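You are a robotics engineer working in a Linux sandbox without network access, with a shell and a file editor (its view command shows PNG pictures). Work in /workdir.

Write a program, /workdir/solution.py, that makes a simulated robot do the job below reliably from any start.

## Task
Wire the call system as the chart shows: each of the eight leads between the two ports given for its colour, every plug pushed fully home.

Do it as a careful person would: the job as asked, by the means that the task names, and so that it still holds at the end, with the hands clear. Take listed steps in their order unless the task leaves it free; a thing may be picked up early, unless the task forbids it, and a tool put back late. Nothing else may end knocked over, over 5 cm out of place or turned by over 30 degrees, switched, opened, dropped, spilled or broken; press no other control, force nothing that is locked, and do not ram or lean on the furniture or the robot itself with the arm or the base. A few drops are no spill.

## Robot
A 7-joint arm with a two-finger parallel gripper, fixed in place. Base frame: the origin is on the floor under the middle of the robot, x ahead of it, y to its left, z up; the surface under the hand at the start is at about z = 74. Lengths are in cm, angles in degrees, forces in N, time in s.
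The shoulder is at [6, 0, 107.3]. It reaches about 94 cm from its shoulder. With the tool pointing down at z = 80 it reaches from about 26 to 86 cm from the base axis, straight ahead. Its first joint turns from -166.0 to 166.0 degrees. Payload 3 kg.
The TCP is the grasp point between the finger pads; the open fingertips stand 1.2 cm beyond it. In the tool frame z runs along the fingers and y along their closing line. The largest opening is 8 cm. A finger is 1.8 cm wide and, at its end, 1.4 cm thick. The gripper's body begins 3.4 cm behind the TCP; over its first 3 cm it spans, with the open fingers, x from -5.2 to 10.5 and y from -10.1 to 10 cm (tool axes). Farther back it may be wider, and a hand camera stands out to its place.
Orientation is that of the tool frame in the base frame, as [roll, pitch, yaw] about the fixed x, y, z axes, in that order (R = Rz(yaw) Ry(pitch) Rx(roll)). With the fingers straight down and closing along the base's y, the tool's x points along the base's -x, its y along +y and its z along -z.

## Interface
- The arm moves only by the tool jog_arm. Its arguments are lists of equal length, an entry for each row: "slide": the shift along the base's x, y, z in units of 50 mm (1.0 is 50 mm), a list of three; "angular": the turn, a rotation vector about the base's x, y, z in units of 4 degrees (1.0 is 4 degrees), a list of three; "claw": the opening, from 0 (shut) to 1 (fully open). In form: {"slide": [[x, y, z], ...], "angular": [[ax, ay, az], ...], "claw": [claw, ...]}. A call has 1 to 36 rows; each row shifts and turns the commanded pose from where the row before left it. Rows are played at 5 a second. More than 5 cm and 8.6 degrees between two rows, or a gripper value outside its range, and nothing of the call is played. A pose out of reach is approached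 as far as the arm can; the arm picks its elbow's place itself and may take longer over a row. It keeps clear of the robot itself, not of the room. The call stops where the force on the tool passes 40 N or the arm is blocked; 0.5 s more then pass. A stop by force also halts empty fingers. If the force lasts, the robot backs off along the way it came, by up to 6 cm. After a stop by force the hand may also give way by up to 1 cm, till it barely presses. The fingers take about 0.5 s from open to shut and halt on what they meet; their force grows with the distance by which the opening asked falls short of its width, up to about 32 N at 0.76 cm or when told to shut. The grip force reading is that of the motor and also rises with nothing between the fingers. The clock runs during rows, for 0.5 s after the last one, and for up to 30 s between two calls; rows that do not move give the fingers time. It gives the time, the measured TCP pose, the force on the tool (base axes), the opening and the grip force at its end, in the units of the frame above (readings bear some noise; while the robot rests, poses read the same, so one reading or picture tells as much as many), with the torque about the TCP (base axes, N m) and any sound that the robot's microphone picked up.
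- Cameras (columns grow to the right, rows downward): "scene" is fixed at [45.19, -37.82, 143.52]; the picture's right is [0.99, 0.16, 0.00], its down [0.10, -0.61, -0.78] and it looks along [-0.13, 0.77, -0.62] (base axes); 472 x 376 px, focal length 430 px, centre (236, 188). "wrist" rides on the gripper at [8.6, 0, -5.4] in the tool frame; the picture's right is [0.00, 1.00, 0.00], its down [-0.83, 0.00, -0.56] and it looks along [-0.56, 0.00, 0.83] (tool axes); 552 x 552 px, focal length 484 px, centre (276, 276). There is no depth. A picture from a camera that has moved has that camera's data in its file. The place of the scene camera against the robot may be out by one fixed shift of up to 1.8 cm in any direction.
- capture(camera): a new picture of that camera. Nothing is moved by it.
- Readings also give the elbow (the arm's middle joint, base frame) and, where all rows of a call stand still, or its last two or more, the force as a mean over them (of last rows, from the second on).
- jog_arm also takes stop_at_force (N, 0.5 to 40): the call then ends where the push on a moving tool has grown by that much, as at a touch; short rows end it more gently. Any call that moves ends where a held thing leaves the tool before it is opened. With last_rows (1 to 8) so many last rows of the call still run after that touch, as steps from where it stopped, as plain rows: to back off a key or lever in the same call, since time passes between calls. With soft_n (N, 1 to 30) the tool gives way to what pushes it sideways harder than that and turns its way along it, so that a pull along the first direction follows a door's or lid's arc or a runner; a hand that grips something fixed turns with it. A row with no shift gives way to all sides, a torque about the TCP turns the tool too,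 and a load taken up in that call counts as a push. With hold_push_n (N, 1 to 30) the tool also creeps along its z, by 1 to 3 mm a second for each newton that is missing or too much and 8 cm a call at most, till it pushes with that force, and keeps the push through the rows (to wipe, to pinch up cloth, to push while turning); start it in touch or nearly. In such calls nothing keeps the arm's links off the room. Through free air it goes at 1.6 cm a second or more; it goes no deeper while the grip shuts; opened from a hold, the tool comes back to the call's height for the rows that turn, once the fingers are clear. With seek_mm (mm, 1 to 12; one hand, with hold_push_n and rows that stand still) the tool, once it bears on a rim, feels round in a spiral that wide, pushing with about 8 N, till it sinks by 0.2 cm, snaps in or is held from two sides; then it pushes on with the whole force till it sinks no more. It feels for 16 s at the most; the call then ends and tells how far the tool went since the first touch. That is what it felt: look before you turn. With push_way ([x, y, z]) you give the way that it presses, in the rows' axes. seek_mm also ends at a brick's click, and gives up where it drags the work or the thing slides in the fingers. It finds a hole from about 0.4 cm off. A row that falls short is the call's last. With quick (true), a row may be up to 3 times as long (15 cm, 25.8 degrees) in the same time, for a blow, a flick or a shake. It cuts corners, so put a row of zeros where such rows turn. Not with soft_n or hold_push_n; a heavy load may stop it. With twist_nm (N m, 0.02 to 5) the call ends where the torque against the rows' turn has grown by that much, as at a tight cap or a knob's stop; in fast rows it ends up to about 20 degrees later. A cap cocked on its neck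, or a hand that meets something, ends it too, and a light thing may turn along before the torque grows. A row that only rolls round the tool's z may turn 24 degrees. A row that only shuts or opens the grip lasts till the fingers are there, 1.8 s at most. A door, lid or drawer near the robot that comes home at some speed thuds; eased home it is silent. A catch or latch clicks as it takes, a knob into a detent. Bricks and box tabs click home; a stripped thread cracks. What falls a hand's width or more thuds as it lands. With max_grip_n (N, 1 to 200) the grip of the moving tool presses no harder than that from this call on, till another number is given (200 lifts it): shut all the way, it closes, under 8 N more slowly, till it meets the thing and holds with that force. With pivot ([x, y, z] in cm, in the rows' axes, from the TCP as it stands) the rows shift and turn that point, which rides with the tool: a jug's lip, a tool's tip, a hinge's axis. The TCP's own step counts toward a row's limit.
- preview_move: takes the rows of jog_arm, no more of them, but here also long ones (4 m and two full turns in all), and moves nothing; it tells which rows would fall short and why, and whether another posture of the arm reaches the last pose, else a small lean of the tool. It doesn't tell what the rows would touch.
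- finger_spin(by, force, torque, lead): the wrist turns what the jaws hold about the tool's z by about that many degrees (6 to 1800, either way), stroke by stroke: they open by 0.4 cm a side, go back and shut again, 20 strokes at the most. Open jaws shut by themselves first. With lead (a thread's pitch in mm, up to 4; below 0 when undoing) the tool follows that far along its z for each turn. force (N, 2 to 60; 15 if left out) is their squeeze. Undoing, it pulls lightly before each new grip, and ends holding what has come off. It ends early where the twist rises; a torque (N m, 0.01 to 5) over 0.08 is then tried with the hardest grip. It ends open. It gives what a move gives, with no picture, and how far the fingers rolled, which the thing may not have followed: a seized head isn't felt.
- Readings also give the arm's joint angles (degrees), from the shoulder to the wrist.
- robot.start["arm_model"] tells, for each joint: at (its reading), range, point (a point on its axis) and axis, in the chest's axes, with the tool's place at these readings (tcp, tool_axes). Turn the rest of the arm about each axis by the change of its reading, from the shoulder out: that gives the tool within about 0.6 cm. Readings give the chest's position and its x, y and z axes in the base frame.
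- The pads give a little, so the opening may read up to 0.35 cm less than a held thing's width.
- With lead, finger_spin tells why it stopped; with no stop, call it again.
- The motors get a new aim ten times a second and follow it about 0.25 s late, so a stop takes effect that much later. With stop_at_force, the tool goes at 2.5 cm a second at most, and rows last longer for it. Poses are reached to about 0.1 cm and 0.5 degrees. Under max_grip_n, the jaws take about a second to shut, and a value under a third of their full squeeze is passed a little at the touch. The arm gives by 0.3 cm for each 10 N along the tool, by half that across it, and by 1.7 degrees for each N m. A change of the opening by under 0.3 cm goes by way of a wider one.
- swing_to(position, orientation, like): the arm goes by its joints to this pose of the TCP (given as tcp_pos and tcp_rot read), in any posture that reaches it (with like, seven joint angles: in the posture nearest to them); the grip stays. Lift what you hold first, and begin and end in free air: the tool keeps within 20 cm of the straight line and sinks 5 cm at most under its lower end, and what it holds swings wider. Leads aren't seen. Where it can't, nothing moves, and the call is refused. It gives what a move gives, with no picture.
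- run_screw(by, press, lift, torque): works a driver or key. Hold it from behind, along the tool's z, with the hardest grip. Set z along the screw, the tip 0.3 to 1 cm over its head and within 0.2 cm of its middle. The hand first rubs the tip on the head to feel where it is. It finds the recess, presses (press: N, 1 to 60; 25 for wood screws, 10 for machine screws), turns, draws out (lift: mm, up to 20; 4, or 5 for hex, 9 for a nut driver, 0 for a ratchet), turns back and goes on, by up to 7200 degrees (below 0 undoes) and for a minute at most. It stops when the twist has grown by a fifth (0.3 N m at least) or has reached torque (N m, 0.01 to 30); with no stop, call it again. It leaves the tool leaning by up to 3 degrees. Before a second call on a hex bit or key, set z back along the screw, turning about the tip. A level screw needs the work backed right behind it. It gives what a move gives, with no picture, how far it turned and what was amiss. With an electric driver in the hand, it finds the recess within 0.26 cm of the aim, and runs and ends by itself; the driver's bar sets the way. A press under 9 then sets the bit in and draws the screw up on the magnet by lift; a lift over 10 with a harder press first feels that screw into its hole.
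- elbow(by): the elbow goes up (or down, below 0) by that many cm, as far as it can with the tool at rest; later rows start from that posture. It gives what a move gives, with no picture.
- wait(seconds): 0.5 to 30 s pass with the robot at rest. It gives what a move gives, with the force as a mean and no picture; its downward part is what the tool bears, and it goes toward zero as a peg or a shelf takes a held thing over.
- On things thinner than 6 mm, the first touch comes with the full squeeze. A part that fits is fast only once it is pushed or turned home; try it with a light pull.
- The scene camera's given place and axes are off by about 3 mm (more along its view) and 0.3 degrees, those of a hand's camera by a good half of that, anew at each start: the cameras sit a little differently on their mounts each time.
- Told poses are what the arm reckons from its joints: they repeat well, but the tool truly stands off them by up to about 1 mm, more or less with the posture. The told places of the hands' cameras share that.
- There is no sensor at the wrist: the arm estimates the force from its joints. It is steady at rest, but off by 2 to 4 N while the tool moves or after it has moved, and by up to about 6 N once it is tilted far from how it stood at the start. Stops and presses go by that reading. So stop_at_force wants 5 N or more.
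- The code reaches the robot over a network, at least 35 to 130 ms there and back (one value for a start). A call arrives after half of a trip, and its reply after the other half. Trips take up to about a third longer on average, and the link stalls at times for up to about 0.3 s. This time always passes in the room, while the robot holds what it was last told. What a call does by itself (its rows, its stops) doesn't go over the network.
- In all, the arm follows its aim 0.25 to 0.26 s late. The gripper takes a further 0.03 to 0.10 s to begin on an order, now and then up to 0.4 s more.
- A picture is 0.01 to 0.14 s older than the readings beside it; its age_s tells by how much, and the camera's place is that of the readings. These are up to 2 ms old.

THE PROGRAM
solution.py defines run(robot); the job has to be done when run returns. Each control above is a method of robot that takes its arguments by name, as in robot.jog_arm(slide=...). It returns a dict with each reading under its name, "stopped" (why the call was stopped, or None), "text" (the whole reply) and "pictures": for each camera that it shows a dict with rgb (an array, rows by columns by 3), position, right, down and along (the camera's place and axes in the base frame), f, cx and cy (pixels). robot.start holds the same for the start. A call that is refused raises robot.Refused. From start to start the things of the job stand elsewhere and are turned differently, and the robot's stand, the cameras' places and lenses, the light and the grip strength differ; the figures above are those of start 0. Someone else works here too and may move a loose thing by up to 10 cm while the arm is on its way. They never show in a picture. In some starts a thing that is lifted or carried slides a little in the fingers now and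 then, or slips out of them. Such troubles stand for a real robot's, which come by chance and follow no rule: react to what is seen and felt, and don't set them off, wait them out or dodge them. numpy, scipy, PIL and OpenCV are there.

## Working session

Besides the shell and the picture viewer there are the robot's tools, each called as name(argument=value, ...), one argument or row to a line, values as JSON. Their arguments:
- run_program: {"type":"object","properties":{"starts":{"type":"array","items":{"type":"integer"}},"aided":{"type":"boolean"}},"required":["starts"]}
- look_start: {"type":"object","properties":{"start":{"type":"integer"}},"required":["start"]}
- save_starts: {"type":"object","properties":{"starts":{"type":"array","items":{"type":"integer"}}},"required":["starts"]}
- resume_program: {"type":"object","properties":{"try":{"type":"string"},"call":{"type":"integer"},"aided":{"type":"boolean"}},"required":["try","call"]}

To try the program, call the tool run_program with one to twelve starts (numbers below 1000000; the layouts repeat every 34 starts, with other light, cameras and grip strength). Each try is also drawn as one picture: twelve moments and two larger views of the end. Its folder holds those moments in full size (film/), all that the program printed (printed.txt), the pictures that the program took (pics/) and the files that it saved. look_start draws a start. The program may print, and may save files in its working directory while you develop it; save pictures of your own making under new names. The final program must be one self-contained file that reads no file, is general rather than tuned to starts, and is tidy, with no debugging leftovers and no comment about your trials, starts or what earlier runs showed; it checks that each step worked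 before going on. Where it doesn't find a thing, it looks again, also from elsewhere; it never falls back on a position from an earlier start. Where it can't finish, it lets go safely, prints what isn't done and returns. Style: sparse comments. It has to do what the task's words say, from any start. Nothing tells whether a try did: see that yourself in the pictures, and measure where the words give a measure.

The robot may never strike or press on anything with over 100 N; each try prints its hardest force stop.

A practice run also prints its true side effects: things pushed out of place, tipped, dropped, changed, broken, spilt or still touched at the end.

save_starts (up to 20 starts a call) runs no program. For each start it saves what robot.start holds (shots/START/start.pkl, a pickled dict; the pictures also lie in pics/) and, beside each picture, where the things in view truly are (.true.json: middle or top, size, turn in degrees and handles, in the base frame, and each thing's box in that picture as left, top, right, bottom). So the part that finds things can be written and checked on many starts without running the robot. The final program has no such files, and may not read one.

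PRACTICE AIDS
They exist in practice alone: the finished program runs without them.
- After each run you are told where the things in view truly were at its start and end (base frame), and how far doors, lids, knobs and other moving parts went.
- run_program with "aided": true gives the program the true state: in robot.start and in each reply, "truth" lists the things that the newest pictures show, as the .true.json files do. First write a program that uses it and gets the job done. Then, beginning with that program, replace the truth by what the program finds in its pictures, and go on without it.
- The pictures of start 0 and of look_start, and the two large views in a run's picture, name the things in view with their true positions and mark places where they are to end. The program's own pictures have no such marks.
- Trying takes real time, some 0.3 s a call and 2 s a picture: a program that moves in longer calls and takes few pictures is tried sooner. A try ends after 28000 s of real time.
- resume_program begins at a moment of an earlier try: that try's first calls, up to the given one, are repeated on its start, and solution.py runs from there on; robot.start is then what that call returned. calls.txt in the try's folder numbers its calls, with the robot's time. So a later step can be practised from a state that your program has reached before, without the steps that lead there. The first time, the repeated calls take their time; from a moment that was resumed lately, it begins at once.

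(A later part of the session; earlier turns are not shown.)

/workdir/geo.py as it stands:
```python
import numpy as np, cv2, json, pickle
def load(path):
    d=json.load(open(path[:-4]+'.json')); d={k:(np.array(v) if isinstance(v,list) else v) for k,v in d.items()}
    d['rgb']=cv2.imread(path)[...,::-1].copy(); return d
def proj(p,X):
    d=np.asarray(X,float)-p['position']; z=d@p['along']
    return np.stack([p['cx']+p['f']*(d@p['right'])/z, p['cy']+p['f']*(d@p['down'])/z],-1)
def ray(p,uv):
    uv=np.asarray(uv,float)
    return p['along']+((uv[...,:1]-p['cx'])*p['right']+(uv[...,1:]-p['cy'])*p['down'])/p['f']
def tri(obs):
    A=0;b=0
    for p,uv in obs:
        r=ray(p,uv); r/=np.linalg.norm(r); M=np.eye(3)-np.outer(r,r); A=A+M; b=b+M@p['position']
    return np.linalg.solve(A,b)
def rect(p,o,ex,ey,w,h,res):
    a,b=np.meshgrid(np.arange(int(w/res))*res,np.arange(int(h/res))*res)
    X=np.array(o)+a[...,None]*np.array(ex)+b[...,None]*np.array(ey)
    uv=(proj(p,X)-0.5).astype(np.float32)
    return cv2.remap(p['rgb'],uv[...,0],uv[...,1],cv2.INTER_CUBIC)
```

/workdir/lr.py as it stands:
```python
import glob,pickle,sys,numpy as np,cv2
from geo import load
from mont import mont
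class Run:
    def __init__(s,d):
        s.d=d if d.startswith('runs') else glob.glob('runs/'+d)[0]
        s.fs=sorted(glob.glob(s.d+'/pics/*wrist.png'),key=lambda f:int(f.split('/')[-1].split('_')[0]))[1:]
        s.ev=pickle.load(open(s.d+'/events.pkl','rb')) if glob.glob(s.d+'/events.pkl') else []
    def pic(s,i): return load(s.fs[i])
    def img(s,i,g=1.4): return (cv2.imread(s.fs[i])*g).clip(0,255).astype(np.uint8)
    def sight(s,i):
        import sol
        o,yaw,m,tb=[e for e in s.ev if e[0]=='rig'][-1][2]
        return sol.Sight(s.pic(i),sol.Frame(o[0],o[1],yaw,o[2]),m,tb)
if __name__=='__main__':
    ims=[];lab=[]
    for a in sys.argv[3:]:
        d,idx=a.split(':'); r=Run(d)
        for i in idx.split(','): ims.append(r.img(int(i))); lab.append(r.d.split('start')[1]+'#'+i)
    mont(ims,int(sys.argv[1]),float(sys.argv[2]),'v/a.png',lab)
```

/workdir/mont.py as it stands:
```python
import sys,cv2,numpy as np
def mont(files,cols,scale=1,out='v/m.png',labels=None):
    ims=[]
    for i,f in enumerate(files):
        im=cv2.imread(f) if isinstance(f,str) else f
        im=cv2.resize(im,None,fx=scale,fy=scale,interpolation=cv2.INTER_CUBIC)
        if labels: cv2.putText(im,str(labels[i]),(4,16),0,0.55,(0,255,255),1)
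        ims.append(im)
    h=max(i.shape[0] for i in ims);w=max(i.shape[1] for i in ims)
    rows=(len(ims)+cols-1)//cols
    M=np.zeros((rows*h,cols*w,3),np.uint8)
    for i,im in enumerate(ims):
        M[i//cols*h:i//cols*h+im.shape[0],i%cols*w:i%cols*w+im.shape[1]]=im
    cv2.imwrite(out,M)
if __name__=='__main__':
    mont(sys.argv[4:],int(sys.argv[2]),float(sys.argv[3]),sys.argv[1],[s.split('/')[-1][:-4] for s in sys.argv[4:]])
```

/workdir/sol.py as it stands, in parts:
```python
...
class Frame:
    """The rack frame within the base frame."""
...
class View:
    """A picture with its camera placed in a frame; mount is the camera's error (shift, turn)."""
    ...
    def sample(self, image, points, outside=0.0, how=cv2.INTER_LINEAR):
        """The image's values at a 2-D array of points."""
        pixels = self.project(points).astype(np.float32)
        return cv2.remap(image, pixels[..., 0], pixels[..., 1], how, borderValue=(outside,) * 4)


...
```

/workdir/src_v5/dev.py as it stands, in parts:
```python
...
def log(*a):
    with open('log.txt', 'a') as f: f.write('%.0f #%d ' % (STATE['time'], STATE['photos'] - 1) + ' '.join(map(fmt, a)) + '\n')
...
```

run_program(
  starts=[27,7,2,18,34,35,36,37,38,39,40,41],
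  aided=true,
)

```text
start 27: the program ran to its end; ended at 955 s after 475 calls; force stops 0; side effects: none; picture: runs/037_start27/film.png
truly, at the start (base frame, cm): white lead middle [3.6, 57.8, 74.3]; white plug middle [10.1, 67.9, 74.6], turned -43.0 degrees; white plug middle [13.3, 64.9, 74.6], turned -43.0 degrees; pink lead middle [18.1, 47.6, 74.5]; pink plug middle [16.5, 59.7, 74.6], turned -4.0 degrees; pink plug middle [20.3, 59.6, 74.6], turned -7.0 degrees; purple lead middle [21.1, 48.8, 74.4]; purple plug middle [30.6, 56.3, 74.6], turned -66.0 degrees; purple plug middle [32.5, 52.1, 74.6], turned -58.0 degrees; green lead middle [28.6, 42.2, 74.3]; green plug middle [38.0, 50.1, 74.6], turned -60.0 degrees; green plug middle [40.1, 46.3, 74.6], turned -60.0 degrees; red lead middle [35.6, 27.7, 74.3]; red plug middle [43.4, 36.8, 74.6], turned -51.0 degrees; red plug middle [46.2, 33.4, 74.6], turned -51.0 degrees; blue lead middle [47.6, 26.2, 74.3]
truly, at the end (base frame, cm): white lead middle [30.9, 48.7, 75.8]; white plug middle [34.3, 61.3, 77.4], turned -45.0 degrees; pink lead middle [19.9, 62.9, 76.0]; pink plug middle [19.4, 76.6, 77.5], turned -45.0 degrees; pink plug middle [28.6, 67.5, 77.5], turned -45.0 degrees; purple lead middle [25.0, 58.5, 75.9]; purple plug middle [22.4, 73.3, 77.5], turned -45.0 degrees; purple plug middle [40.3, 55.3, 77.4], turned -45.0 degrees; green lead middle [30.8, 56.7, 76.7]; green plug middle [31.5, 64.5, 77.5], turned -46.0 degrees; red lead middle [54.0, 27.5, 76.1]; red plug middle [69.8, 25.9, 77.5], turned -45.0 degrees; blue lead middle [46.0, 33.6, 75.7]; orange lead middle [62.1, 19.1, 76.1]; orange plug middle [72.7, 23.0, 77.5], turned 135.0 degrees; yellow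 lead middle [60.8, 19.8, 75.7]
All eight leads are plugged in.

start 7: the program ran to its end; ended at 1322 s after 672 calls; force stops 0; side effects: none; picture: runs/037_start7/film.png
truly, at the start (base frame, cm): white lead middle [3.5, 46.9, 74.3]; white plug middle [6.7, 58.8, 74.6], turned -24.0 degrees; white plug middle [10.2, 56.4, 74.6], turned -25.0 degrees; pink lead middle [11.0, 52.1, 74.3]; pink plug middle [20.3, 59.8, 74.6], turned -59.0 degrees; pink plug middle [22.7, 56.1, 74.6], turned -59.0 degrees; purple lead middle [19.8, 43.5, 74.3]; purple plug middle [26.6, 53.4, 74.6], turned -45.0 degrees; purple plug middle [29.7, 50.2, 74.6], turned -45.0 degrees; green lead middle [31.0, 31.8, 74.4]; green plug middle [30.9, 43.8, 74.6], turned -13.0 degrees; green plug middle [34.2, 43.6, 74.6], turned -3.0 degrees; red lead middle [32.6, 30.1, 74.4]; red plug middle [40.2, 39.9, 74.6], turned -52.0 degrees; red plug middle [42.6, 36.0, 74.6], turned -42.0 degrees; blue lead middle [36.4, 21.5, 74.3]
truly, at the end (base frame, cm): white lead middle [27.4, 45.1, 75.8]; white plug middle [30.8, 57.8, 77.5], turned -45.0 degrees; white plug middle [39.8, 48.8, 77.5], turned -46.0 degrees; pink lead middle [14.2, 59.7, 75.4]; pink plug middle [15.8, 73.1, 77.5], turned -45.0 degrees; pink plug middle [25.0, 63.9, 77.5], turned -45.0 degrees; purple lead middle [20.3, 54.9, 75.5]; purple plug middle [18.8, 69.8, 77.5], turned -45.0 degrees; purple plug middle [36.8, 51.8, 77.5], turned -45.0 degrees; green lead middle [35.1, 45.1, 76.9]; green plug middle [43.0, 45.9, 77.5], turned -45.0 degrees; green plug middle [28.0, 60.9, 77.5], turned -43.0 degrees; red lead middle [49.9, 30.2, 76.9]; red plug middle [49.0, 39.6, 77.5], turned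 -45.0 degrees; red plug middle [66.2, 22.5, 77.5], turned -48.0 degrees; blue lead middle [42.3, 30.2, 75.7]
All eight leads are plugged in.

start 2: the program ran to its end; ended at 1174 s after 596 calls; force stops 1, the hardest at 40 N; side effects: none; picture: runs/037_start2/film.png
truly, at the start (base frame, cm): white lead middle [35.0, 40.2, 74.2]; white plug middle [44.5, 47.5, 74.6], turned -63.0 degrees; white plug middle [46.5, 43.6, 74.6], turned -63.0 degrees; pink lead middle [44.8, 44.2, 74.7]; pink plug middle [57.0, 44.1, 74.6], turned -102.0 degrees; pink plug middle [56.1, 39.8, 74.6], turned -102.0 degrees; purple lead middle [47.2, 19.3, 74.4]; purple plug middle [57.9, 24.4, 74.6], turned -74.0 degrees; purple plug middle [59.2, 20.2, 74.6], turned -73.0 degrees; green lead middle [36.6, 17.8, 74.5]; green plug middle [48.6, 18.3, 74.6], turned -97.0 degrees; green plug middle [48.6, 15.0, 74.6], turned -93.0 degrees; red lead middle [39.3, 12.5, 74.3]; red plug middle [51.1, 10.0, 74.6], turned -111.0 degrees; red plug middle [49.5, 6.4, 74.6], turned -107.0 degrees; blue lead middle [40.0, -3.4, 74.3]
truly, at the end (base frame, cm): white lead middle [53.1, 27.2, 76.2]; white plug middle [62.6, 29.1, 77.6], turned -90.0 degrees; pink lead middle [53.9, 40.7, 75.9]; pink plug middle [62.9, 50.5, 77.5], turned 91.0 degrees; pink plug middle [62.9, 37.5, 77.5], turned 90.0 degrees; purple lead middle [53.0, 32.6, 76.5]; purple plug middle [62.6, 46.0, 77.5], turned -90.0 degrees; purple plug middle [62.6, 20.6, 77.5], turned -90.0 degrees; green lead middle [52.2, 23.8, 75.6]; green plug middle [62.9, 33.3, 77.5], turned -90.0 degrees; blue lead middle [51.3, 1.3, 75.7]; orange lead middle [51.2, -18.8, 75.7]; yellow lead middle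 [52.0, -19.4, 76.0]
All eight leads are plugged in.

start 18: the program ran to its end; ended at 917 s after 468 calls; force stops 0; side effects: none; picture: runs/037_start18/film.png
truly, at the start (base frame, cm): white lead middle [6.6, 61.0, 74.3]; white plug middle [13.1, 71.1, 74.6], turned -43.0 degrees; white plug middle [16.3, 68.1, 74.6], turned -43.0 degrees; pink lead middle [8.9, 52.1, 74.3]; pink plug middle [19.8, 57.7, 74.6], turned -73.0 degrees; pink plug middle [21.1, 53.4, 74.6], turned -73.0 degrees; purple lead middle [22.0, 44.2, 74.3]; purple plug middle [29.1, 53.8, 74.6], turned -47.0 degrees; purple plug middle [32.1, 50.6, 74.6], turned -47.0 degrees; green lead middle [33.4, 40.1, 74.3]; green plug middle [40.8, 49.9, 74.6], turned -47.0 degrees; green plug middle [43.8, 46.7, 74.6], turned -47.0 degrees; red lead middle [35.1, 30.6, 74.3]; red plug middle [42.0, 40.5, 74.6], turned -46.0 degrees; red plug middle [45.1, 37.4, 74.6], turned -46.0 degrees; blue lead middle [47.9, 24.6, 74.3]
truly, at the end (base frame, cm): white lead middle [30.7, 48.9, 75.8]; white plug middle [34.3, 61.3, 77.5], turned -45.0 degrees; white plug middle [43.4, 52.3, 77.5], turned -45.0 degrees; pink lead middle [15.7, 63.9, 75.6]; pink plug middle [19.4, 76.6, 77.5], turned -45.0 degrees; pink plug middle [28.6, 67.4, 77.5], turned -45.0 degrees; purple lead middle [24.7, 57.2, 76.1]; purple plug middle [22.4, 73.3, 77.5], turned -45.0 degrees; purple plug middle [40.3, 55.3, 77.5], turned -45.0 degrees; green lead middle [31.4, 49.4, 75.7]; green plug middle [31.5, 64.5, 77.5], turned -45.0 degrees; green plug middle [46.6, 49.4, 77.5], turned -45.0 degrees; red lead middle [57.0, 26.4, 76.4]; red plug middle [52.5, 43.2, 77.5], turned -45.0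 degrees; red plug middle [69.8, 25.8, 77.4], turned -44.0 degrees; blue lead middle [48.6, 34.2, 76.0]
All eight leads are plugged in.

start 34: the program ran to its end; ended at 1127 s after 600 calls; force stops 0; side effects: none; picture: runs/037_start34/film.png
truly, at the start (base frame, cm): white lead middle [6.0, 59.8, 74.3]; white plug middle [15.2, 67.5, 74.6], turned -61.0 degrees; white plug middle [17.4, 63.7, 74.6], turned -61.0 degrees; pink lead middle [14.1, 55.8, 74.3]; pink plug middle [24.1, 62.9, 74.6], turned -65.0 degrees; pink plug middle [25.9, 58.9, 74.6], turned -65.0 degrees; purple lead middle [20.7, 44.8, 74.3]; purple plug middle [27.5, 54.7, 74.6], turned -45.0 degrees; purple plug middle [30.6, 51.5, 74.6], turned -45.0 degrees; green lead middle [29.0, 38.3, 74.3]; green plug middle [35.7, 48.5, 74.6], turned -44.0 degrees; green plug middle [38.9, 45.5, 74.6], turned -44.0 degrees; red lead middle [40.2, 33.8, 74.3]; red plug middle [44.8, 44.9, 74.6], turned -33.0 degrees; red plug middle [48.5, 42.5, 74.6], turned -33.0 degrees; blue lead middle [41.5, 24.4, 74.3]
truly, at the end (base frame, cm): white lead middle [30.7, 49.0, 75.7]; white plug middle [34.3, 61.3, 77.4], turned -45.0 degrees; white plug middle [43.4, 52.3, 77.5], turned -45.0 degrees; pink lead middle [15.9, 63.7, 75.6]; pink plug middle [19.4, 76.6, 77.5], turned -45.0 degrees; pink plug middle [28.6, 67.4, 77.5], turned -45.0 degrees; purple lead middle [24.5, 57.4, 75.7]; purple plug middle [22.4, 73.3, 77.4], turned -45.0 degrees; purple plug middle [40.3, 55.3, 77.5], turned -45.0 degrees; green lead middle [31.4, 49.5, 75.6]; green plug middle [31.5, 64.5, 77.5], turned -45.0 degrees; green plug middle [46.6, 49.4, 77.5], turned -45.0 degrees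; red lead middle [54.0, 27.4, 76.2]; red plug middle [52.5, 43.1, 77.5], turned -43.0 degrees; red plug middle [69.7, 25.9, 77.6], turned -46.0 degrees; blue lead middle [46.2, 33.4, 75.7]
All eight leads are plugged in.

start 35: the program ran to its end; ended at 1497 s after 759 calls; force stops 0; side effects: none; picture: runs/037_start35/film.png
truly, at the start (base frame, cm): white lead middle [42.4, 50.7, 74.3]; white plug middle [53.9, 47.4, 74.6], turned -116.0 degrees; white plug middle [52.0, 43.5, 74.6], turned -116.0 degrees; pink lead middle [37.5, 28.3, 74.5]; pink plug middle [46.1, 36.8, 74.6], turned -48.0 degrees; pink plug middle [48.4, 33.9, 74.6], turned -56.0 degrees; purple lead middle [34.7, 31.8, 74.4]; purple plug middle [46.1, 27.8, 74.6], turned -116.0 degrees; purple plug middle [44.1, 24.8, 74.7], turned -117.0 degrees; green lead middle [42.1, 20.6, 74.4]; green plug middle [54.1, 18.4, 74.6], turned -107.0 degrees; green plug middle [52.6, 14.4, 74.6], turned -112.0 degrees; red lead middle [37.1, 8.4, 74.3]; red plug middle [49.1, 10.0, 74.6], turned -93.0 degrees; red plug middle [48.8, 5.6, 74.6], turned -93.0 degrees; blue lead middle [35.8, 0.4, 74.3]
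truly, at the end (base frame, cm): white lead middle [47.6, 22.0, 76.3]; white plug middle [57.6, 29.1, 77.5], turned -89.0 degrees; white plug middle [57.6, 16.3, 77.5], turned -90.0 degrees; pink lead middle [48.2, 39.2, 75.8]; pink plug middle [57.8, 50.5, 77.5], turned -89.0 degrees; pink plug middle [57.9, 37.5, 77.5], turned -90.0 degrees; purple lead middle [48.3, 33.1, 75.6]; purple plug middle [57.6, 46.0, 77.5], turned -90.0 degrees; purple plug middle [57.6, 20.6, 77.5], turned -90.0 degrees; green lead middle [48.7, 24.4, 76.0]; green plug middle [57.8, 33.3, 77.5], turned -90.0 degrees; green plug middle [57.9, 12.1, 77.5], turned -92.0 degrees; red lead middle [47.8, -8.0, 76.0]; blue lead middle [47.2, -1.0, 75.8]; blue plug middle [57.8, 7.7, 77.5], turned -90.0 degrees; orange lead middle [46.2, -19.6, 75.6]
All eight leads are plugged in.

start 36: the program ran to its end; ended at 897 s after 447 calls; force stops 0; side effects: none; picture: runs/037_start36/film.png
truly, at the start (base frame, cm): white lead middle [35.0, 40.2, 74.2]; white plug middle [44.5, 47.5, 74.6], turned -63.0 degrees; white plug middle [46.5, 43.6, 74.6], turned -63.0 degrees; pink lead middle [44.8, 44.2, 74.7]; pink plug middle [57.0, 44.0, 74.6], turned -102.0 degrees; pink plug middle [56.1, 39.7, 74.6], turned -102.0 degrees; purple lead middle [47.2, 19.3, 74.4]; purple plug middle [58.0, 24.4, 74.6], turned -74.0 degrees; purple plug middle [59.2, 20.1, 74.6], turned -74.0 degrees; green lead middle [36.6, 17.8, 74.5]; green plug middle [48.6, 18.3, 74.6], turned -97.0 degrees; green plug middle [48.6, 15.0, 74.6], turned -93.0 degrees; red lead middle [39.3, 12.5, 74.3]; red plug middle [51.1, 10.0, 74.6], turned -111.0 degrees; red plug middle [49.5,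 6.4, 74.6], turned -107.0 degrees; blue lead middle [40.0, -3.4, 74.3]
truly, at the end (base frame, cm): white lead middle [53.5, 27.7, 76.4]; white plug middle [62.6, 29.1, 77.5], turned -90.0 degrees; white plug middle [62.6, 16.3, 77.5], turned -92.0 degrees; pink lead middle [53.9, 38.6, 75.7]; pink plug middle [62.9, 50.5, 77.5], turned -89.0 degrees; pink plug middle [62.9, 37.5, 77.5], turned -90.0 degrees; purple lead middle [53.6, 31.8, 76.3]; purple plug middle [62.6, 46.0, 77.5], turned -90.0 degrees; purple plug middle [62.6, 20.6, 77.5], turned -90.0 degrees; green lead middle [52.2, 22.6, 75.7]; green plug middle [62.9, 33.3, 77.5], turned -90.0 degrees; green plug middle [62.9, 12.0, 77.5], turned -90.0 degrees; red lead middle [52.6, -9.0, 76.3]; red plug middle [62.6, 3.4, 77.6], turned -88.0 degrees; red plug middle [62.7, -21.0, 77.5], turned -90.0 degrees; blue lead middle [51.2, 1.2, 75.8]
All eight leads are plugged in.

start 37: the program ran to its end; ended at 985 s after 475 calls; force stops 0; side effects: none; picture: runs/037_start37/film.png
truly, at the start (base frame, cm): white lead middle [0.9, 54.4, 74.3]; white plug middle [5.8, 65.4, 74.6], turned -35.0 degrees; white plug middle [9.4, 62.9, 74.6], turned -35.0 degrees; pink lead middle [7.1, 49.2, 74.3]; pink plug middle [13.2, 59.9, 74.6], turned -40.0 degrees; pink plug middle [16.5, 57.0, 74.6], turned -40.0 degrees; purple lead middle [17.3, 49.5, 74.3]; purple plug middle [25.2, 58.5, 74.6], turned -52.0 degrees; purple plug middle [27.9, 55.1, 74.6], turned -52.0 degrees; green lead middle [17.4, 38.3, 74.3]; green plug middle [27.4, 47.7, 74.6], turned -55.0 degrees; green plug middle [26.5, 42.9, 74.6], turned -38.0 degrees; red lead middle [22.7, 34.2, 74.4];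 red plug middle [31.6, 39.8, 74.6], turned -79.0 degrees; red plug middle [35.4, 37.3, 74.6], turned -69.0 degrees; blue lead middle [40.6, 22.4, 74.3]
truly, at the end (base frame, cm): white lead middle [23.9, 48.8, 75.5]; white plug middle [27.2, 61.3, 77.4], turned -45.0 degrees; white plug middle [36.3, 52.3, 77.5], turned -45.0 degrees; pink lead middle [8.8, 63.7, 75.6]; pink plug middle [12.3, 76.6, 77.5], turned -45.0 degrees; pink plug middle [21.5, 67.5, 77.5], turned -45.0 degrees; purple lead middle [17.9, 57.2, 75.8]; purple plug middle [15.3, 73.3, 77.5], turned -45.0 degrees; purple plug middle [33.3, 55.3, 77.5], turned -45.0 degrees; green lead middle [25.0, 48.9, 75.6]; green plug middle [24.5, 64.5, 77.5], turned -45.0 degrees; green plug middle [39.5, 49.4, 77.5], turned -45.0 degrees; red lead middle [46.2, 29.0, 75.9]; red plug middle [45.4, 43.2, 77.5], turned -46.0 degrees; red plug middle [62.7, 25.9, 77.5], turned -46.0 degrees; blue lead middle [43.3, 31.8, 75.8]
All eight leads are plugged in.

start 38: the program ran to its end; ended at 924 s after 442 calls; force stops 0; side effects: none; picture: runs/037_start38/film.png
truly, at the start (base frame, cm): white lead middle [2.3, 53.6, 74.3]; white plug middle [10.5, 62.4, 74.6], turned -53.0 degrees; white plug middle [13.1, 58.9, 74.6], turned -53.0 degrees; pink lead middle [11.8, 40.5, 74.3]; pink plug middle [18.1, 51.1, 74.6], turned -41.0 degrees; pink plug middle [21.4, 48.2, 74.6], turned -41.0 degrees; purple lead middle [20.7, 39.4, 74.3]; purple plug middle [28.0, 48.9, 74.6], turned -48.0 degrees; purple plug middle [31.0, 45.6, 74.6], turned -48.0 degrees; green lead middle [29.7, 32.4, 74.3]; green plug middle [36.8, 42.3, 74.6], turned -46.0 degrees; green plug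 middle [39.9, 39.2, 74.6], turned -46.0 degrees; red lead middle [35.7, 20.3, 74.3]; red plug middle [40.8, 30.9, 74.6], turned -42.0 degrees; red plug middle [44.8, 28.5, 74.6], turned -35.0 degrees; blue lead middle [41.3, 21.1, 74.3]
truly, at the end (base frame, cm): white lead middle [31.0, 41.6, 75.5]; white plug middle [34.3, 54.2, 77.4], turned -45.0 degrees; pink lead middle [16.0, 56.5, 75.6]; pink plug middle [19.4, 69.6, 77.5], turned -45.0 degrees; pink plug middle [28.6, 60.4, 77.5], turned -45.0 degrees; purple lead middle [24.4, 50.4, 75.8]; purple plug middle [22.4, 66.2, 77.5], turned -45.0 degrees; purple plug middle [40.3, 48.3, 77.5], turned -46.0 degrees; green lead middle [31.5, 42.3, 75.6]; green plug middle [31.5, 57.4, 77.5], turned -45.0 degrees; red lead middle [54.1, 20.4, 76.1]; red plug middle [69.7, 18.9, 77.5], turned -46.0 degrees; orange lead middle [61.5, 12.4, 76.2]; orange plug middle [72.7, 15.9, 77.5], turned 135.0 degrees; yellow lead middle [61.0, 12.6, 75.7]; yellow plug middle [75.8, 13.0, 77.5], turned -45.0 degrees
All eight leads are plugged in.

start 39: the program ran to its end; ended at 1015 s after 515 calls; force stops 0; side effects: none; picture: runs/037_start39/film.png
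truly, at the start (base frame, cm): white lead middle [6.9, 57.4, 74.3]; white plug middle [12.5, 68.0, 74.6], turned -38.0 degrees; white plug middle [16.0, 65.3, 74.6], turned -38.0 degrees; pink lead middle [10.3, 51.5, 74.6]; pink plug middle [21.2, 56.7, 74.6], turned 117.0 degrees; pink plug middle [22.0, 52.8, 74.6], turned 93.0 degrees; purple lead middle [21.2, 45.4, 74.3]; purple plug middle [32.3, 49.3, 74.6], turned -79.0 degrees; purple plug middle [33.3, 45.0, 74.6], turned -81.0 degrees; green lead middle [31.0, 25.7, 74.3]; green plug middle [34.0, 37.7, 74.6], turned -25.0 degrees; green plug middle [37.8, 35.8, 74.6], turned -26.0 degrees; red lead middle [34.7, 23.4, 74.4]; red plug middle [41.4, 33.3, 74.6], turned -40.0 degrees; red plug middle [44.4, 30.7, 74.6], turned -45.0 degrees; blue lead middle [47.5, 19.7, 74.3]
truly, at the end (base frame, cm): white lead middle [30.9, 41.6, 75.8]; white plug middle [34.3, 54.3, 77.5], turned -45.0 degrees; white plug middle [43.4, 45.2, 77.5], turned -45.0 degrees; pink lead middle [17.5, 55.6, 76.0]; pink plug middle [19.4, 69.6, 77.5], turned -45.0 degrees; pink plug middle [28.6, 60.4, 77.5], turned -45.0 degrees; purple lead middle [23.4, 52.2, 76.3]; purple plug middle [22.3, 66.2, 77.5], turned -46.0 degrees; purple plug middle [40.3, 48.3, 77.5], turned -45.0 degrees; green lead middle [37.3, 41.1, 76.5]; green plug middle [31.6, 57.4, 77.5], turned -44.0 degrees; green plug middle [46.6, 42.3, 77.5], turned -45.0 degrees; red lead middle [53.1, 24.7, 76.5]; red plug middle [52.5, 36.1, 77.5], turned -46.0 degrees; red plug middle [69.7, 18.9, 77.5], turned -47.0 degrees; blue lead middle [46.5, 26.1, 75.5]
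All eight leads are plugged in.

start 40: the program ran to its end; ended at 1200 s after 624 calls; force stops 0; side effects: none; picture: runs/037_start40/film.png
truly, at the start (base frame, cm): white lead middle [-2.1, 53.1, 74.3]; white plug middle [3.0, 63.9, 74.6], turned -35.0 degrees; white plug middle [6.6, 61.4, 74.6], turned -36.0 degrees; pink lead middle [7.6, 57.2, 74.3]; pink plug middle [12.6, 68.7, 74.6], turned -45.0 degrees; pink plug middle [15.7, 65.6, 74.6], turned -45.0 degrees; purple lead middle [9.0, 43.1, 74.3]; purple plug middle [19.3, 49.1, 74.6], turned -70.0 degrees; purple plug middle [20.8, 45.0, 74.6], turned -70.0 degrees; green lead middle [26.6, 40.6, 74.3]; green plug middle [33.2, 50.9, 74.6], turned -43.0 degrees; green plug middle [36.5, 47.9, 74.6], turned -43.0 degrees; red lead middle [33.0, 28.8, 74.3]; red plug middle [38.6, 39.4, 74.6], turned -38.0 degrees; red plug middle [42.0, 36.7, 74.6], turned -38.0 degrees; blue lead middle [34.3, 21.2, 74.3]
truly, at the end (base frame, cm): white lead middle [27.6, 49.7, 76.1]; white plug middle [27.3, 61.3, 77.5], turned -45.0 degrees; white plug middle [36.3, 52.3, 77.5], turned -45.0 degrees; pink lead middle [11.9, 61.9, 75.9]; pink plug middle [12.3, 76.6, 77.5], turned -44.0 degrees; pink plug middle [21.5, 67.4, 77.5], turned -44.0 degrees; purple lead middle [18.4, 57.2, 76.1]; purple plug middle [15.3, 73.3, 77.5], turned -44.0 degrees; purple plug middle [33.3, 55.3, 77.5], turned -45.0 degrees; green lead middle [24.0, 50.2, 75.8]; green plug middle [24.5, 64.5, 77.5], turned -45.0 degrees; green plug middle [39.5, 49.4, 77.5], turned -45.0 degrees; red lead middle [46.8, 27.6, 76.2]; red plug middle [45.4, 43.1, 77.6], turned -43.0 degrees; red plug middle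 [62.6, 26.0, 77.5], turned -46.0 degrees; blue lead middle [39.0, 33.5, 75.7]
All eight leads are plugged in.

start 41: the program ran to its end; ended at 1465 s after 842 calls; force stops 0; side effects: none; picture: runs/037_start41/film.png
truly, at the start (base frame, cm): white lead middle [3.5, 46.9, 74.3]; white plug middle [6.7, 58.8, 74.6], turned -24.0 degrees; white plug middle [10.2, 56.4, 74.6], turned -25.0 degrees; pink lead middle [11.0, 52.1, 74.3]; pink plug middle [20.3, 59.8, 74.6], turned -59.0 degrees; pink plug middle [22.7, 56.1, 74.6], turned -59.0 degrees; purple lead middle [19.8, 43.5, 74.3]; purple plug middle [26.6, 53.4, 74.6], turned -45.0 degrees; purple plug middle [29.7, 50.2, 74.6], turned -45.0 degrees; green lead middle [31.0, 31.8, 74.4]; green plug middle [30.9, 43.8, 74.6], turned -13.0 degrees; green plug middle [34.2, 43.6, 74.6], turned -3.0 degrees; red lead middle [32.6, 30.1, 74.4]; red plug middle [40.2, 39.9, 74.6], turned -52.0 degrees; red plug middle [42.6, 36.0, 74.6], turned -42.0 degrees; blue lead middle [36.4, 21.5, 74.3]
truly, at the end (base frame, cm): white lead middle [27.2, 45.2, 76.0]; white plug middle [30.8, 57.8, 77.5], turned -45.0 degrees; white plug middle [39.8, 48.8, 77.5], turned -45.0 degrees; pink lead middle [14.3, 59.8, 75.4]; pink plug middle [15.8, 73.1, 77.5], turned -45.0 degrees; pink plug middle [25.0, 63.9, 77.5], turned -45.0 degrees; purple lead middle [20.3, 54.7, 75.5]; purple plug middle [18.8, 69.8, 77.5], turned -45.0 degrees; purple plug middle [36.8, 51.8, 77.4], turned -45.0 degrees; green lead middle [36.1, 46.2, 77.3]; green plug middle [43.0, 45.9, 77.5], turned 132.0 degrees; green plug middle [28.1, 60.8, 77.5], turned -40.0 degrees; red lead middle [50.8, 32.5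, 77.6]; red plug middle [48.9, 39.6, 77.6], turned -45.0 degrees; red plug middle [66.0, 22.5, 77.5], turned -52.0 degrees; blue lead middle [42.5, 30.1, 75.5]
All eight leads are plugged in.
```

```bash
cd /workdir && cat > t25.py <<'E'
import sys,glob,re,numpy as np,collections
rows=collections.defaultdict(list)
for f in sorted(glob.glob('runs/%s_start*/log.txt'%sys.argv[1])):
    L=open(f).read().splitlines(); ev=[]
    for l in L:
        m=re.search(r' seat (.*?) \[(.*?)\] \[(.*?)\] (\S+)(.*)',l)
        if m:
            v=list(map(float,(m[2]+' '+m[3]+' '+m[4]).split())); rows[m[1]].append(v)
            if not(v[-1]>0.55 and v[0]>-0.25 and np.hypot(v[1],v[2])<0.3): ev.append('   %s %s %s %s'%(l.split()[0],m[1],v,m[5][:60]))
        elif re.search('PRESS|UNSEATED|PULL OUT| pop |pressed|Trace',l): ev.append('   '+l[:90])
    print(f.split('/')[1]); print('\n'.join(ev))
np.set_printoptions(precision=2,suppress=True,linewidth=150)
for p,v in rows.items(): print('%-15s'%p,np.median(v,0),np.percentile(v,10,axis=0)[[0,5]])
E
python3 t25.py 037 | cut -c1-170
```

```text
037_start18
   842 computer POWER [-0.09, -0.33, -0.05, 5.67, 3.38, 0.83]  (truth ([-1.54 -7.25 3.52] 6.01 91))
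   845 computer POWER [-0.05, -0.35, -0.06, 5.74, 2.32, 0.82]  (truth ([-1.54 -7.25 3.52] 6.01 91))
   854 #113 PRESS computer POWER
   873 #116 pressed [-1.76 -7.07 4.42] (-12.50 -10.60 5.00) None
037_start2
   887 #114 PULL OUT sender VIDEO
   909 #119   !move [-4.29 35.52 4.61] pop (0.50 1.30 1.30) None
   1088 computer USB [-0.01, 0.35, 0.02, -5.83, -0.97, 0.86]  (truth ([-1.56 5.97 3.47] -7.11 89))
   1091 computer USB [-0.02, 0.36, 0.03, -6.46, -2.05, 0.88]  (truth ([-1.56 5.97 3.47] -7.11 89))
   1105 #151 PRESS computer USB
   1124 #154 pressed [-1.71 5.85 4.46] (-15.80 -3.20 5.20) None
037_start27
   917 sender SOUND [0.06, 0.07, 0.31, 0.83, -5.38, 0.87]  (truth ([-1.31 39.93 3.47] -0.03 90))
037_start34
   942 #129   !move [-19.46 16.74 1.83] pop (1.50 1.20 2.40) None
   961 sender VIDEO [3.99, 0.26, 0.18, -4.56, -3.18, 0.0]  (truth ([-7.76 29.32 0.85] 35.00 81))
   964 sender VIDEO [3.82, 0.0, 0.4, 0.17, -10.07, 0.0]  (truth ([-7.76 29.32 0.85] 35.00 81))
   988 #150 UNSEATED sender VIDEO
037_start35
   1260 #185 PULL OUT sender VIDEO
   1283 #190   !move [-4.17 35.50 4.16] pop (-0.30 -1.00 0.80) None
037_start36

037_start37

037_start38

037_start39
   780 #93   !move [-11.49 36.53 9.88] pop (0.90 -0.40 -2.80) None
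   815 computer VIDEO [3.89, 0.04, 0.11, -0.38, -1.64, 0.0]  (truth ([-5.64 19.41 0.59] -43.93 90))
   818 computer VIDEO [3.76, 0.22, 0.16, -8.17, -3.69, 0.0]  (truth ([-5.64 19.41 0.59] -43.93 90))
   834 #113 UNSEATED computer VIDEO
037_start40

037_start41
   1070 sound LINE [0.01, -0.3, -0.05, 4.8, -1.09, 0.79]  (truth ([-1.22 22.53 3.51] 4.06 90))
   1073 sound LINE [0.04, -0.31, -0.06, 4.73, -0.22, 0.79]  (truth ([-1.22 22.53 3.51] 4.06 90))
   1076 computer VIDEO [-0.14, 0.72, -0.24, -12.71, 4.49, 0.89]  (truth ([-1.63 10.37 3.41] -12.94 93))
   1078 computer VIDEO [-0.15, 0.72, -0.24, -12.77, 5.3, 0.89]  (truth ([-1.63 10.37 3.41] -12.94 93))
   1092 power OUT 1 [-0.03, 0.94, 0.02, -16.55, -0.09, 0.87]  (truth ([-1.52 -31.00 3.51] -15.94 90))
   1095 power OUT 1 [-0.05, 0.98, 0.06, -16.56, -0.03, 0.87]  (truth ([-1.52 -31.00 3.51] -15.94 90))
   1097 #161 UNSEATED power OUT 1
   1097 #161 PRESS sound LINE
   1116 #164 pressed [-1.83 22.77 4.46] (-10.80 -13.90 5.20) None
   1126 #164 PRESS computer VIDEO
   1143 #167 pressed [-1.83 10.13 4.45] (-9.40 -10.50 2.10) None
   1261 #191   !move [-4.59 -31.30 5.52] pop (-3.30 4.40 -0.80) None
   1280 power OUT 1 [0.02, 0.43, -0.05, -7.92, 1.4, 0.79]  (truth ([-1.45 -31.35 3.51] -6.94 90))
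   1283 power OUT 1 [0.02, 0.41, 0.1, -7.72, 0.95, 0.79]  (truth ([-1.45 -31.35 3.51] -6.94 90))
   1298 sound LINE [0.05, -0.41, -0.06, 6.57, -0.28, 0.8]  (truth ([-1.22 22.53 3.51] 6.06 91))
   1301 sound LINE [0.05, -0.42, -0.08, 6.69, 0.62, 0.79]  (truth ([-1.22 22.53 3.51] 6.06 91))
   1306 #214 PRESS power OUT 1
   1329 #217 pressed [-1.76 -31.42 4.41] (-12.30 -11.00 6.60) None
   1338 #217 PRESS sound LINE
   1356 #220 pressed [-1.92 22.76 4.52] (-8.40 -12.20 2.30) None
   1393 power OUT 1 [0.03, 0.63, 0.01, -11.08, 1.05, 0.82]  (truth ([-1.45 -31.21 3.51] -10.94 89))
   1395 power OUT 1 [0.03, 0.6, 0.09, -10.95, 0.35, 0.81]  (truth ([-1.45 -31.21 3.51] -10.94 89))
   1397 #240 PRESS power OUT 1
   1414 #243 pressed [-1.75 -31.44 4.48] (-14.20 -7.50 7.40) None
   1429 power OUT 1 [0.02, 0.44, 0.05, -7.93, 1.0, 0.79]  (truth ([-1.45 -31.35 3.51] -6.94 89))
   1431 power OUT 1 [0.01, 0.44, 0.08, -7.88, 0.88, 0.79]  (truth ([-1.45 -31.35 3.51] -6.94 89))
   1447 sound LINE [0.03, -0.38, -0.08, 6.07, 0.14, 0.8]  (truth ([-1.22 22.53 3.51] 5.06 90))
   1450 sound LINE [0.07, -0.37, -0.04, 6.08, 0.19, 0.8]  (truth ([-1.22 22.53 3.51] 5.06 90))
037_start7
   1250 power OUT 1 [-0.03, 0.58, -0.02, -9.74, 1.15, 0.82]  (truth ([-1.42 -31.02 3.60] -10.02 90))
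   1253 power OUT 1 [-0.03, 0.56, 0.0, -9.75, 1.07, 0.83]  (truth ([-1.42 -31.02 3.60] -10.02 90))
   1255 #176 PRESS power OUT 1
   1273 #179 pressed [-1.80 -31.47 4.49] (-14.30 -9.70 2.50) None
sender SOUND    [ 0.   -0.02  0.06  0.76 -0.33  0.89] [-0.04  0.87]
sender VIDEO    [ 0.08  0.01 -0.02 -0.14  0.81  0.92] [0.05 0.88]
sound SCREEN    [-0.09  0.01  0.02 -0.01  2.29  0.83] [-0.15  0.81]
sound LINE      [ 0.03 -0.04 -0.05  0.32  1.09  0.82] [-0.03  0.79]
sound USB       [ 0.02 -0.04  0.07  0.95 -3.43  0.87] [-0.02  0.86]
computer VIDEO  [ 0.04  0.01 -0.04 -0.2   1.96  0.89] [0.   0.88]
computer USB    [ 0.11 -0.02  0.04  1.01 -0.95  0.85] [0.04 0.83]
computer SOUND  [ 0.    0.04 -0.03 -0.46  2.04  0.82] [-0.05  0.82]
computer NET    [ 0.05 -0.02 -0.01  0.01  2.28  0.85] [0.02 0.84]
computer POWER  [-0.01  0.01 -0.05 -0.15 -0.18  0.83] [-0.05  0.82]
hub NET 1       [ 0.05  0.01 -0.06 -0.03  1.02  0.88] [0.03 0.87]
hub NET 2       [ 0.01 -0.03 -0.03  0.3   1.71  0.87] [-0.01  0.86]
hub POWER       [-0.05  0.01  0.03  0.02  1.71  0.83] [-0.09  0.82]
power OUT 1     [-0.01  0.1   0.02 -1.53  0.92  0.83] [-0.05  0.79]
power OUT 2     [-0.06  0.01  0.02 -0.21  1.66  0.83] [-0.1   0.81]
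power NET       [ 0.04  0.01 -0.02 -0.23  1.52  0.88] [-0.02  0.87]
```

```bash
cd /workdir && cat > t26.py <<'E'
import sys,numpy as np,cv2
from lr import Run
from sol import *
from mont import mont
ims=[];lab=[]
for a in sys.argv[1:]:
    d,y0=a.split(':'); y0=float(y0); r=Run(d)
    o,yaw,m,tb=[e for e in r.ev if e[0]=='rig'][-1][2]; fr=Frame(o[0],o[1],yaw,o[2])
    vs=[View(r.pic(i),fr,m) for i in range(4)]; v=min(vs,key=lambda v:abs(v.pos[1]-y0))
    x,y=np.meshgrid(np.arange(-3,-33,-0.055),np.arange(y0+15,y0-15,-0.055),indexing='ij')
    ims.append((v.sample(v.rgb,np.stack([x,y,0*x+.4],-1),how=cv2.INTER_CUBIC)[...,::-1]*1.3).clip(0,255).astype(np.uint8)); lab.append(d)
mont(ims,3,1.0,'v/a.png',lab)
E
python3 t26.py 037_start41:3 033_start24:3 037_start39:3 037_start37:3 037_start35:18 037_start27:22
```

```text
(no output)
```

View /workdir/v/a.png

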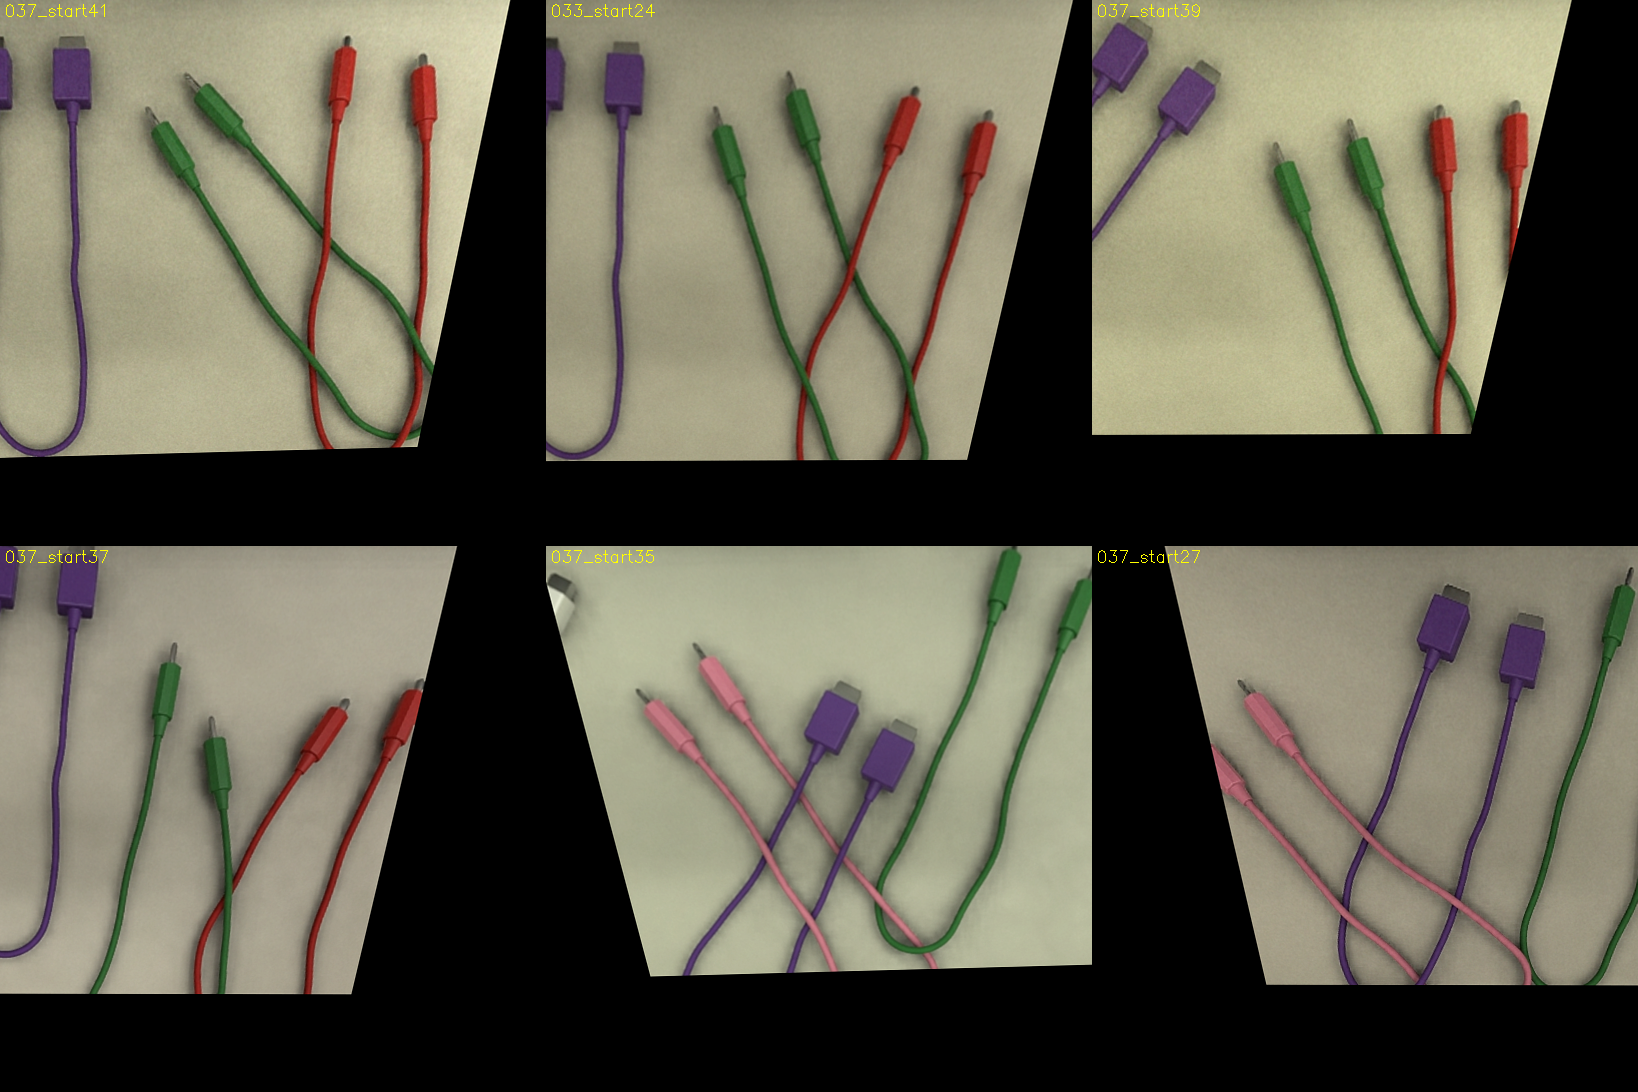

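```bash
cd /workdir && sed -i "s/if k=='seat': return .*/if k=='seat': return None/" sl.py && python3 sl.py 037_start41 037_start35 037_start7 037_start2 037_start40 | cut -c1-260
```

```text
== runs/037_start41/log.txt ['1456', '#265']
   13 #3  order (yellow orange red blue purple green white pink)
  ok: yellow yellow orange
   215 #33 orange 2 #36(-5.1 -24.9 0.6 y21 p1 r1) g0.45 TAKE0.20
   246 #38 orange 1 #41(-2.5 -25.4 0.6 y-8 p1 r8) gnone #44p0.41@-8 -25 b5.1 TAKE0.35 spot -12 -31
  ok: orange red red
   435 #61 blue 1 #64(-11.1 -10.6 0.6 y-8 p2 r-2) g2.07 #67(-11.7 -14.9 0.5 y-8 p-0 r-3) g1.12 #70p0.24@-14 -10 b3.1 TAKE0.37 spot -19 -4
  ok: blue blue purple purple
   662 #92 green 1 #95(-13.2 -0.9 0.8 y96 p-6 r9) g0.00 TAKE1.08 !F(-13 21 13) LOW WAY insT SEATED sound LINE 11
  ok: green white white pink
   926 #117 pink 1 #120(-2.7 20.7 0.6 y-13 p1 r-5) gnone #123p0.18@-7 22 b4.6 TAKE0.35 spot -9 27
   970 #125 pink 1 #128(-3.4 25.1 0.6 y-1 p0 r0) gnone #131p0.07@-7 25 b3.6 TAKE0.35 spot -19 21 !F(-17 23 2)
   1016 #133 pink 1 #136(-8.6 18.6 0.6 y-39 p1 r-2) g0.34 TAKE1.07 insT SEATED sound SCREEN 16 UNSEATED power OUT 1 PRESS sound LINE g0.00 TAKE1.06 pressed [-1.83 22.77 4.46] (-10.80 -13.90 5.20) None PRESS computer VIDEO g0.11 TAKE1.90 pressed [-1.83 10.13 4.
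   1177 #175 red 8 #178(-1.4 -30.9 3.5 y-15 p-1 r-0) g0.07 TAKE1.09 !F(-2 -31 4) LOW WAY !F(-2 -31 5) spot -12 -28 !F(-2 -31 4) !F(-2 -31 4)
   1234 #188 red 8 #191(-1.7 -31.0 3.5 y-12 p1 r0) g0.00 TAKE1.04 !POP(-5 -31 6) insT SEATED power OUT 1 16 PRESS power OUT 1 g0.00 TAKE1.06 pressed [-1.76 -31.42 4.41] (-12.30 -11.00 6.60) None PRESS sound LINE g0.00 TAKE1.08 pressed [-1.92 22.76 4.52] (-8.40
== runs/037_start35/log.txt ['1488', '#223']
   13 #3  order (blue yellow orange red pink green white purple)
  ok: blue blue yellow yellow orange orange red red pink
   507 #64 pink 1 #67(-4.8 30.9 0.6 y7 p0 r7) g8.07 #70p0.14@-9 30 b4.6 TAKE0.35 spot -12 37
  ok: pink green green
   716 #90 white 3 #93(-5.8 36.4 0.5 y-11 p-2 r40) g4.32 #96(-4.8 38.0 0.5 y-21 p-2 r67) g21.87 #99p0.28@-12 38 b6.1 TAKE0.35 spot -12 47
   771 #101 white 1 #104(-12.0 46.6 0.7 y2 p0 r28) g1.13 #107(-10.6 48.1 0.7 y-16 p1 r-33) g19.20 #110p0.11@-15 47 b3.1 TAKE0.32 spot -17 39
  ok: white white
   941 #122 purple 1 #125(-8.6 17.6 0.7 y-54 p-9 r-1) g18.22 #128(-9.6 15.7 0.6 y-50 p-2 r6) g16.30 #131p0.30@-12 23 b6.6 TAKE0.32 spot -17 3 !F(-14 21 2)
   992 #133 purple 1 #136(-8.8 17.9 0.6 y-50 p-10 r-1) g3.75 #139(-9.7 15.5 0.6 y-49 p-2 r3) g9.88 #142p0.30@-13 23 b6.1 TAKE0.32 spot -18 32 !F(-18 28 2)
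  ok: purple
   1101 #152 purple 1 #155(-9.9 18.8 0.7 y-34 p-7 r0) g0.80 !F(-10 19 2) TAKE-1 !F(-7 19 12) SNAG
   1133 #158 purple 1 #161(-2.0 24.5 1.3 y338 p-22 r-1) gnone #164p0.46@-10 27 b9.1 TAKE0.38 spot -13 17 !F(-16 24 3)
   1178 #166 purple 1 #169(-6.5 20.4 0.8 y-31 p-10 r-0) g1.98 #172p0.04@-9 22 b3.1 TAKE0.51 spot -21 23 !F(-13 23 2)
   1221 #174 purple 1 #177(-8.4 20.7 0.6 y-37 p-7 r2) g0.18 !F(-9 21 2) TAKE-1
   1248 #179 purple 1 #182(-8.3 19.8 0.7 y-41 p-7 r1) g1.02 #185p0.14@-10 21 b2.6 PULL OUT sender VIDEO g0.00 TAKE1.92 !POP(-4 36 4) LIFTED [-23.59 24.94 13.72] spot -18 42
  ok: purple purple
== runs/037_start7/log.txt ['1312', '#197']
   13 #3  order (yellow orange red blue purple green white pink)
  ok: yellow yellow orange
   224 #33 orange 2 #36(-5.0 -25.0 0.6 y21 p2 r5) g0.44 TAKE0.28
   256 #38 orange 1 #41(-2.6 -24.6 0.5 y-1 p-1 r4) gnone #44p0.40@-8 -25 b5.1 TAKE0.35 spot -12 -31
  ok: orange red red
   452 #61 blue 1 #64(-11.1 -10.6 0.7 y-8 p2 r-4) g1.46 #67(-11.7 -14.9 0.5 y-9 p-1 r-4) g1.58 #70p0.33@-18 -10 b6.6 TAKE0.35 spot -19 -4
  ok: blue
   563 #80 blue 1 #83(-11.6 -15.2 0.6 y-27 p-3 r0) g1.10 #86p0.79@-19 -9 b10.1 TAKE0.32 spot -15 -10
   610 #88 blue 1 #91(-15.4 -10.8 0.5 y-29 p-3 r1) g1.03 #94p0.23@-20 -8 b5.6 TAKE0.35 spot -21 -15 SWING
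  ok: blue purple purple green green white white pink
   1085 #136 pink 1 #139(-2.6 20.6 0.6 y-12 p1 r-4) gnone #142p0.18@-8 22 b5.1 TAKE0.35 spot -8 27
   1131 #144 pink 1 #147(-3.1 22.7 0.7 y-16 p4 r0) gnone #150p0.11@-7 24 b4.1 TAKE0.35 spot -9 21
  ok: pink
== runs/037_start2/log.txt ['1165', '#172']
   13 #3  order (blue yellow orange red green white pink purple)
  ok: blue blue yellow yellow orange orange red red green green white white pink pink purple
   787 #92 purple 1 #95(-2.3 9.4 0.6 y-7 p4 r-4) gnone #98p0.14@-5 10 b3.1 TAKE0.55 spot -12 9 !F(-12 10 2)
   828 #100 purple 1 #103(-3.1 4.9 0.5 y-53 p1 r3) gnone #106p0.57@-8 11 b7.6 !LIM40(-8 11 1) TAKE0.35 spot -8 18
   875 #108 purple 1 #111(-5.5 19.1 0.6 y3 p1 r3) g1.82 #114p0.13@-10 19 b4.1 PULL OUT sender VIDEO g0.00 TAKE1.93 !POP(-4 36 5) LIFTED [-23.81 24.59 13.88] spot -18 35
  ok: purple purple
== runs/037_start40/log.txt ['1191', '#184']
   13 #3  order (blue yellow orange red pink purple green white)
  ok: blue
   105 #19 blue 1 #22(-12.6 -17.5 0.5 y-38 p-2 r3) g4.54 #25p0.05@-15 -16 b3.1 TAKE0.49 spot -20 -15
  ok: blue yellow yellow orange
   342 #47 orange 1 #50(-4.5 -20.2 0.5 y25 p-0 r-5) g3.15 #53p1.00@-13 -25 b9.6 #56p1.92@-13 -25 b10.1
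  ok: red
   426 #63 red 2 #66(-3.8 -3.5 0.5 y51 p-1 r-3) gnone #69p0.29@-8 -8 b6.1 TAKE0.36 spot -12 -9
  ok: red pink pink purple purple green green white
   854 #114 white 1 #117(-16.3 34.4 0.7 y80 p2 r14) g1.72 #120p0.05@-17 32 b2.6 TAKE0.63 spot -21 20 !F(-18 28 2)
   897 #122 white 1 #125(-17.4 31.6 0.6 y97 p0 r6) g0.04 TAKE1.55 !F(-18 30 10) LOW WAY !F(-14 21 6) spot -12 12 !F(-13 20 6)
   949 #128 white 1 #131(-17.2 23.9 0.7 y100 p0 r23) g1.24 #134p0.00@-17 21 b2.6 TAKE0.59 spot -22 9 !F(-24 10 2)
  ok: white
   1047 #141 orange 1 #144(-4.5 -20.2 0.6 y25 p-1 r-2) g2.38 #147p2.09@-13 -25 b10.1 #150p1.87@-19 -28 b16.6
   1070 #151 orange 1 #154(-4.5 -20.2 0.6 y25 p-0 r-6) g2.95 #157p1.68@-7 -21 b2.6 #160p1.75@-19 -28 b16.6 TAKE0.63 spot -12 -18 !F(-13 -19 2) !F(-12 -20 1)
  ok: orange
```

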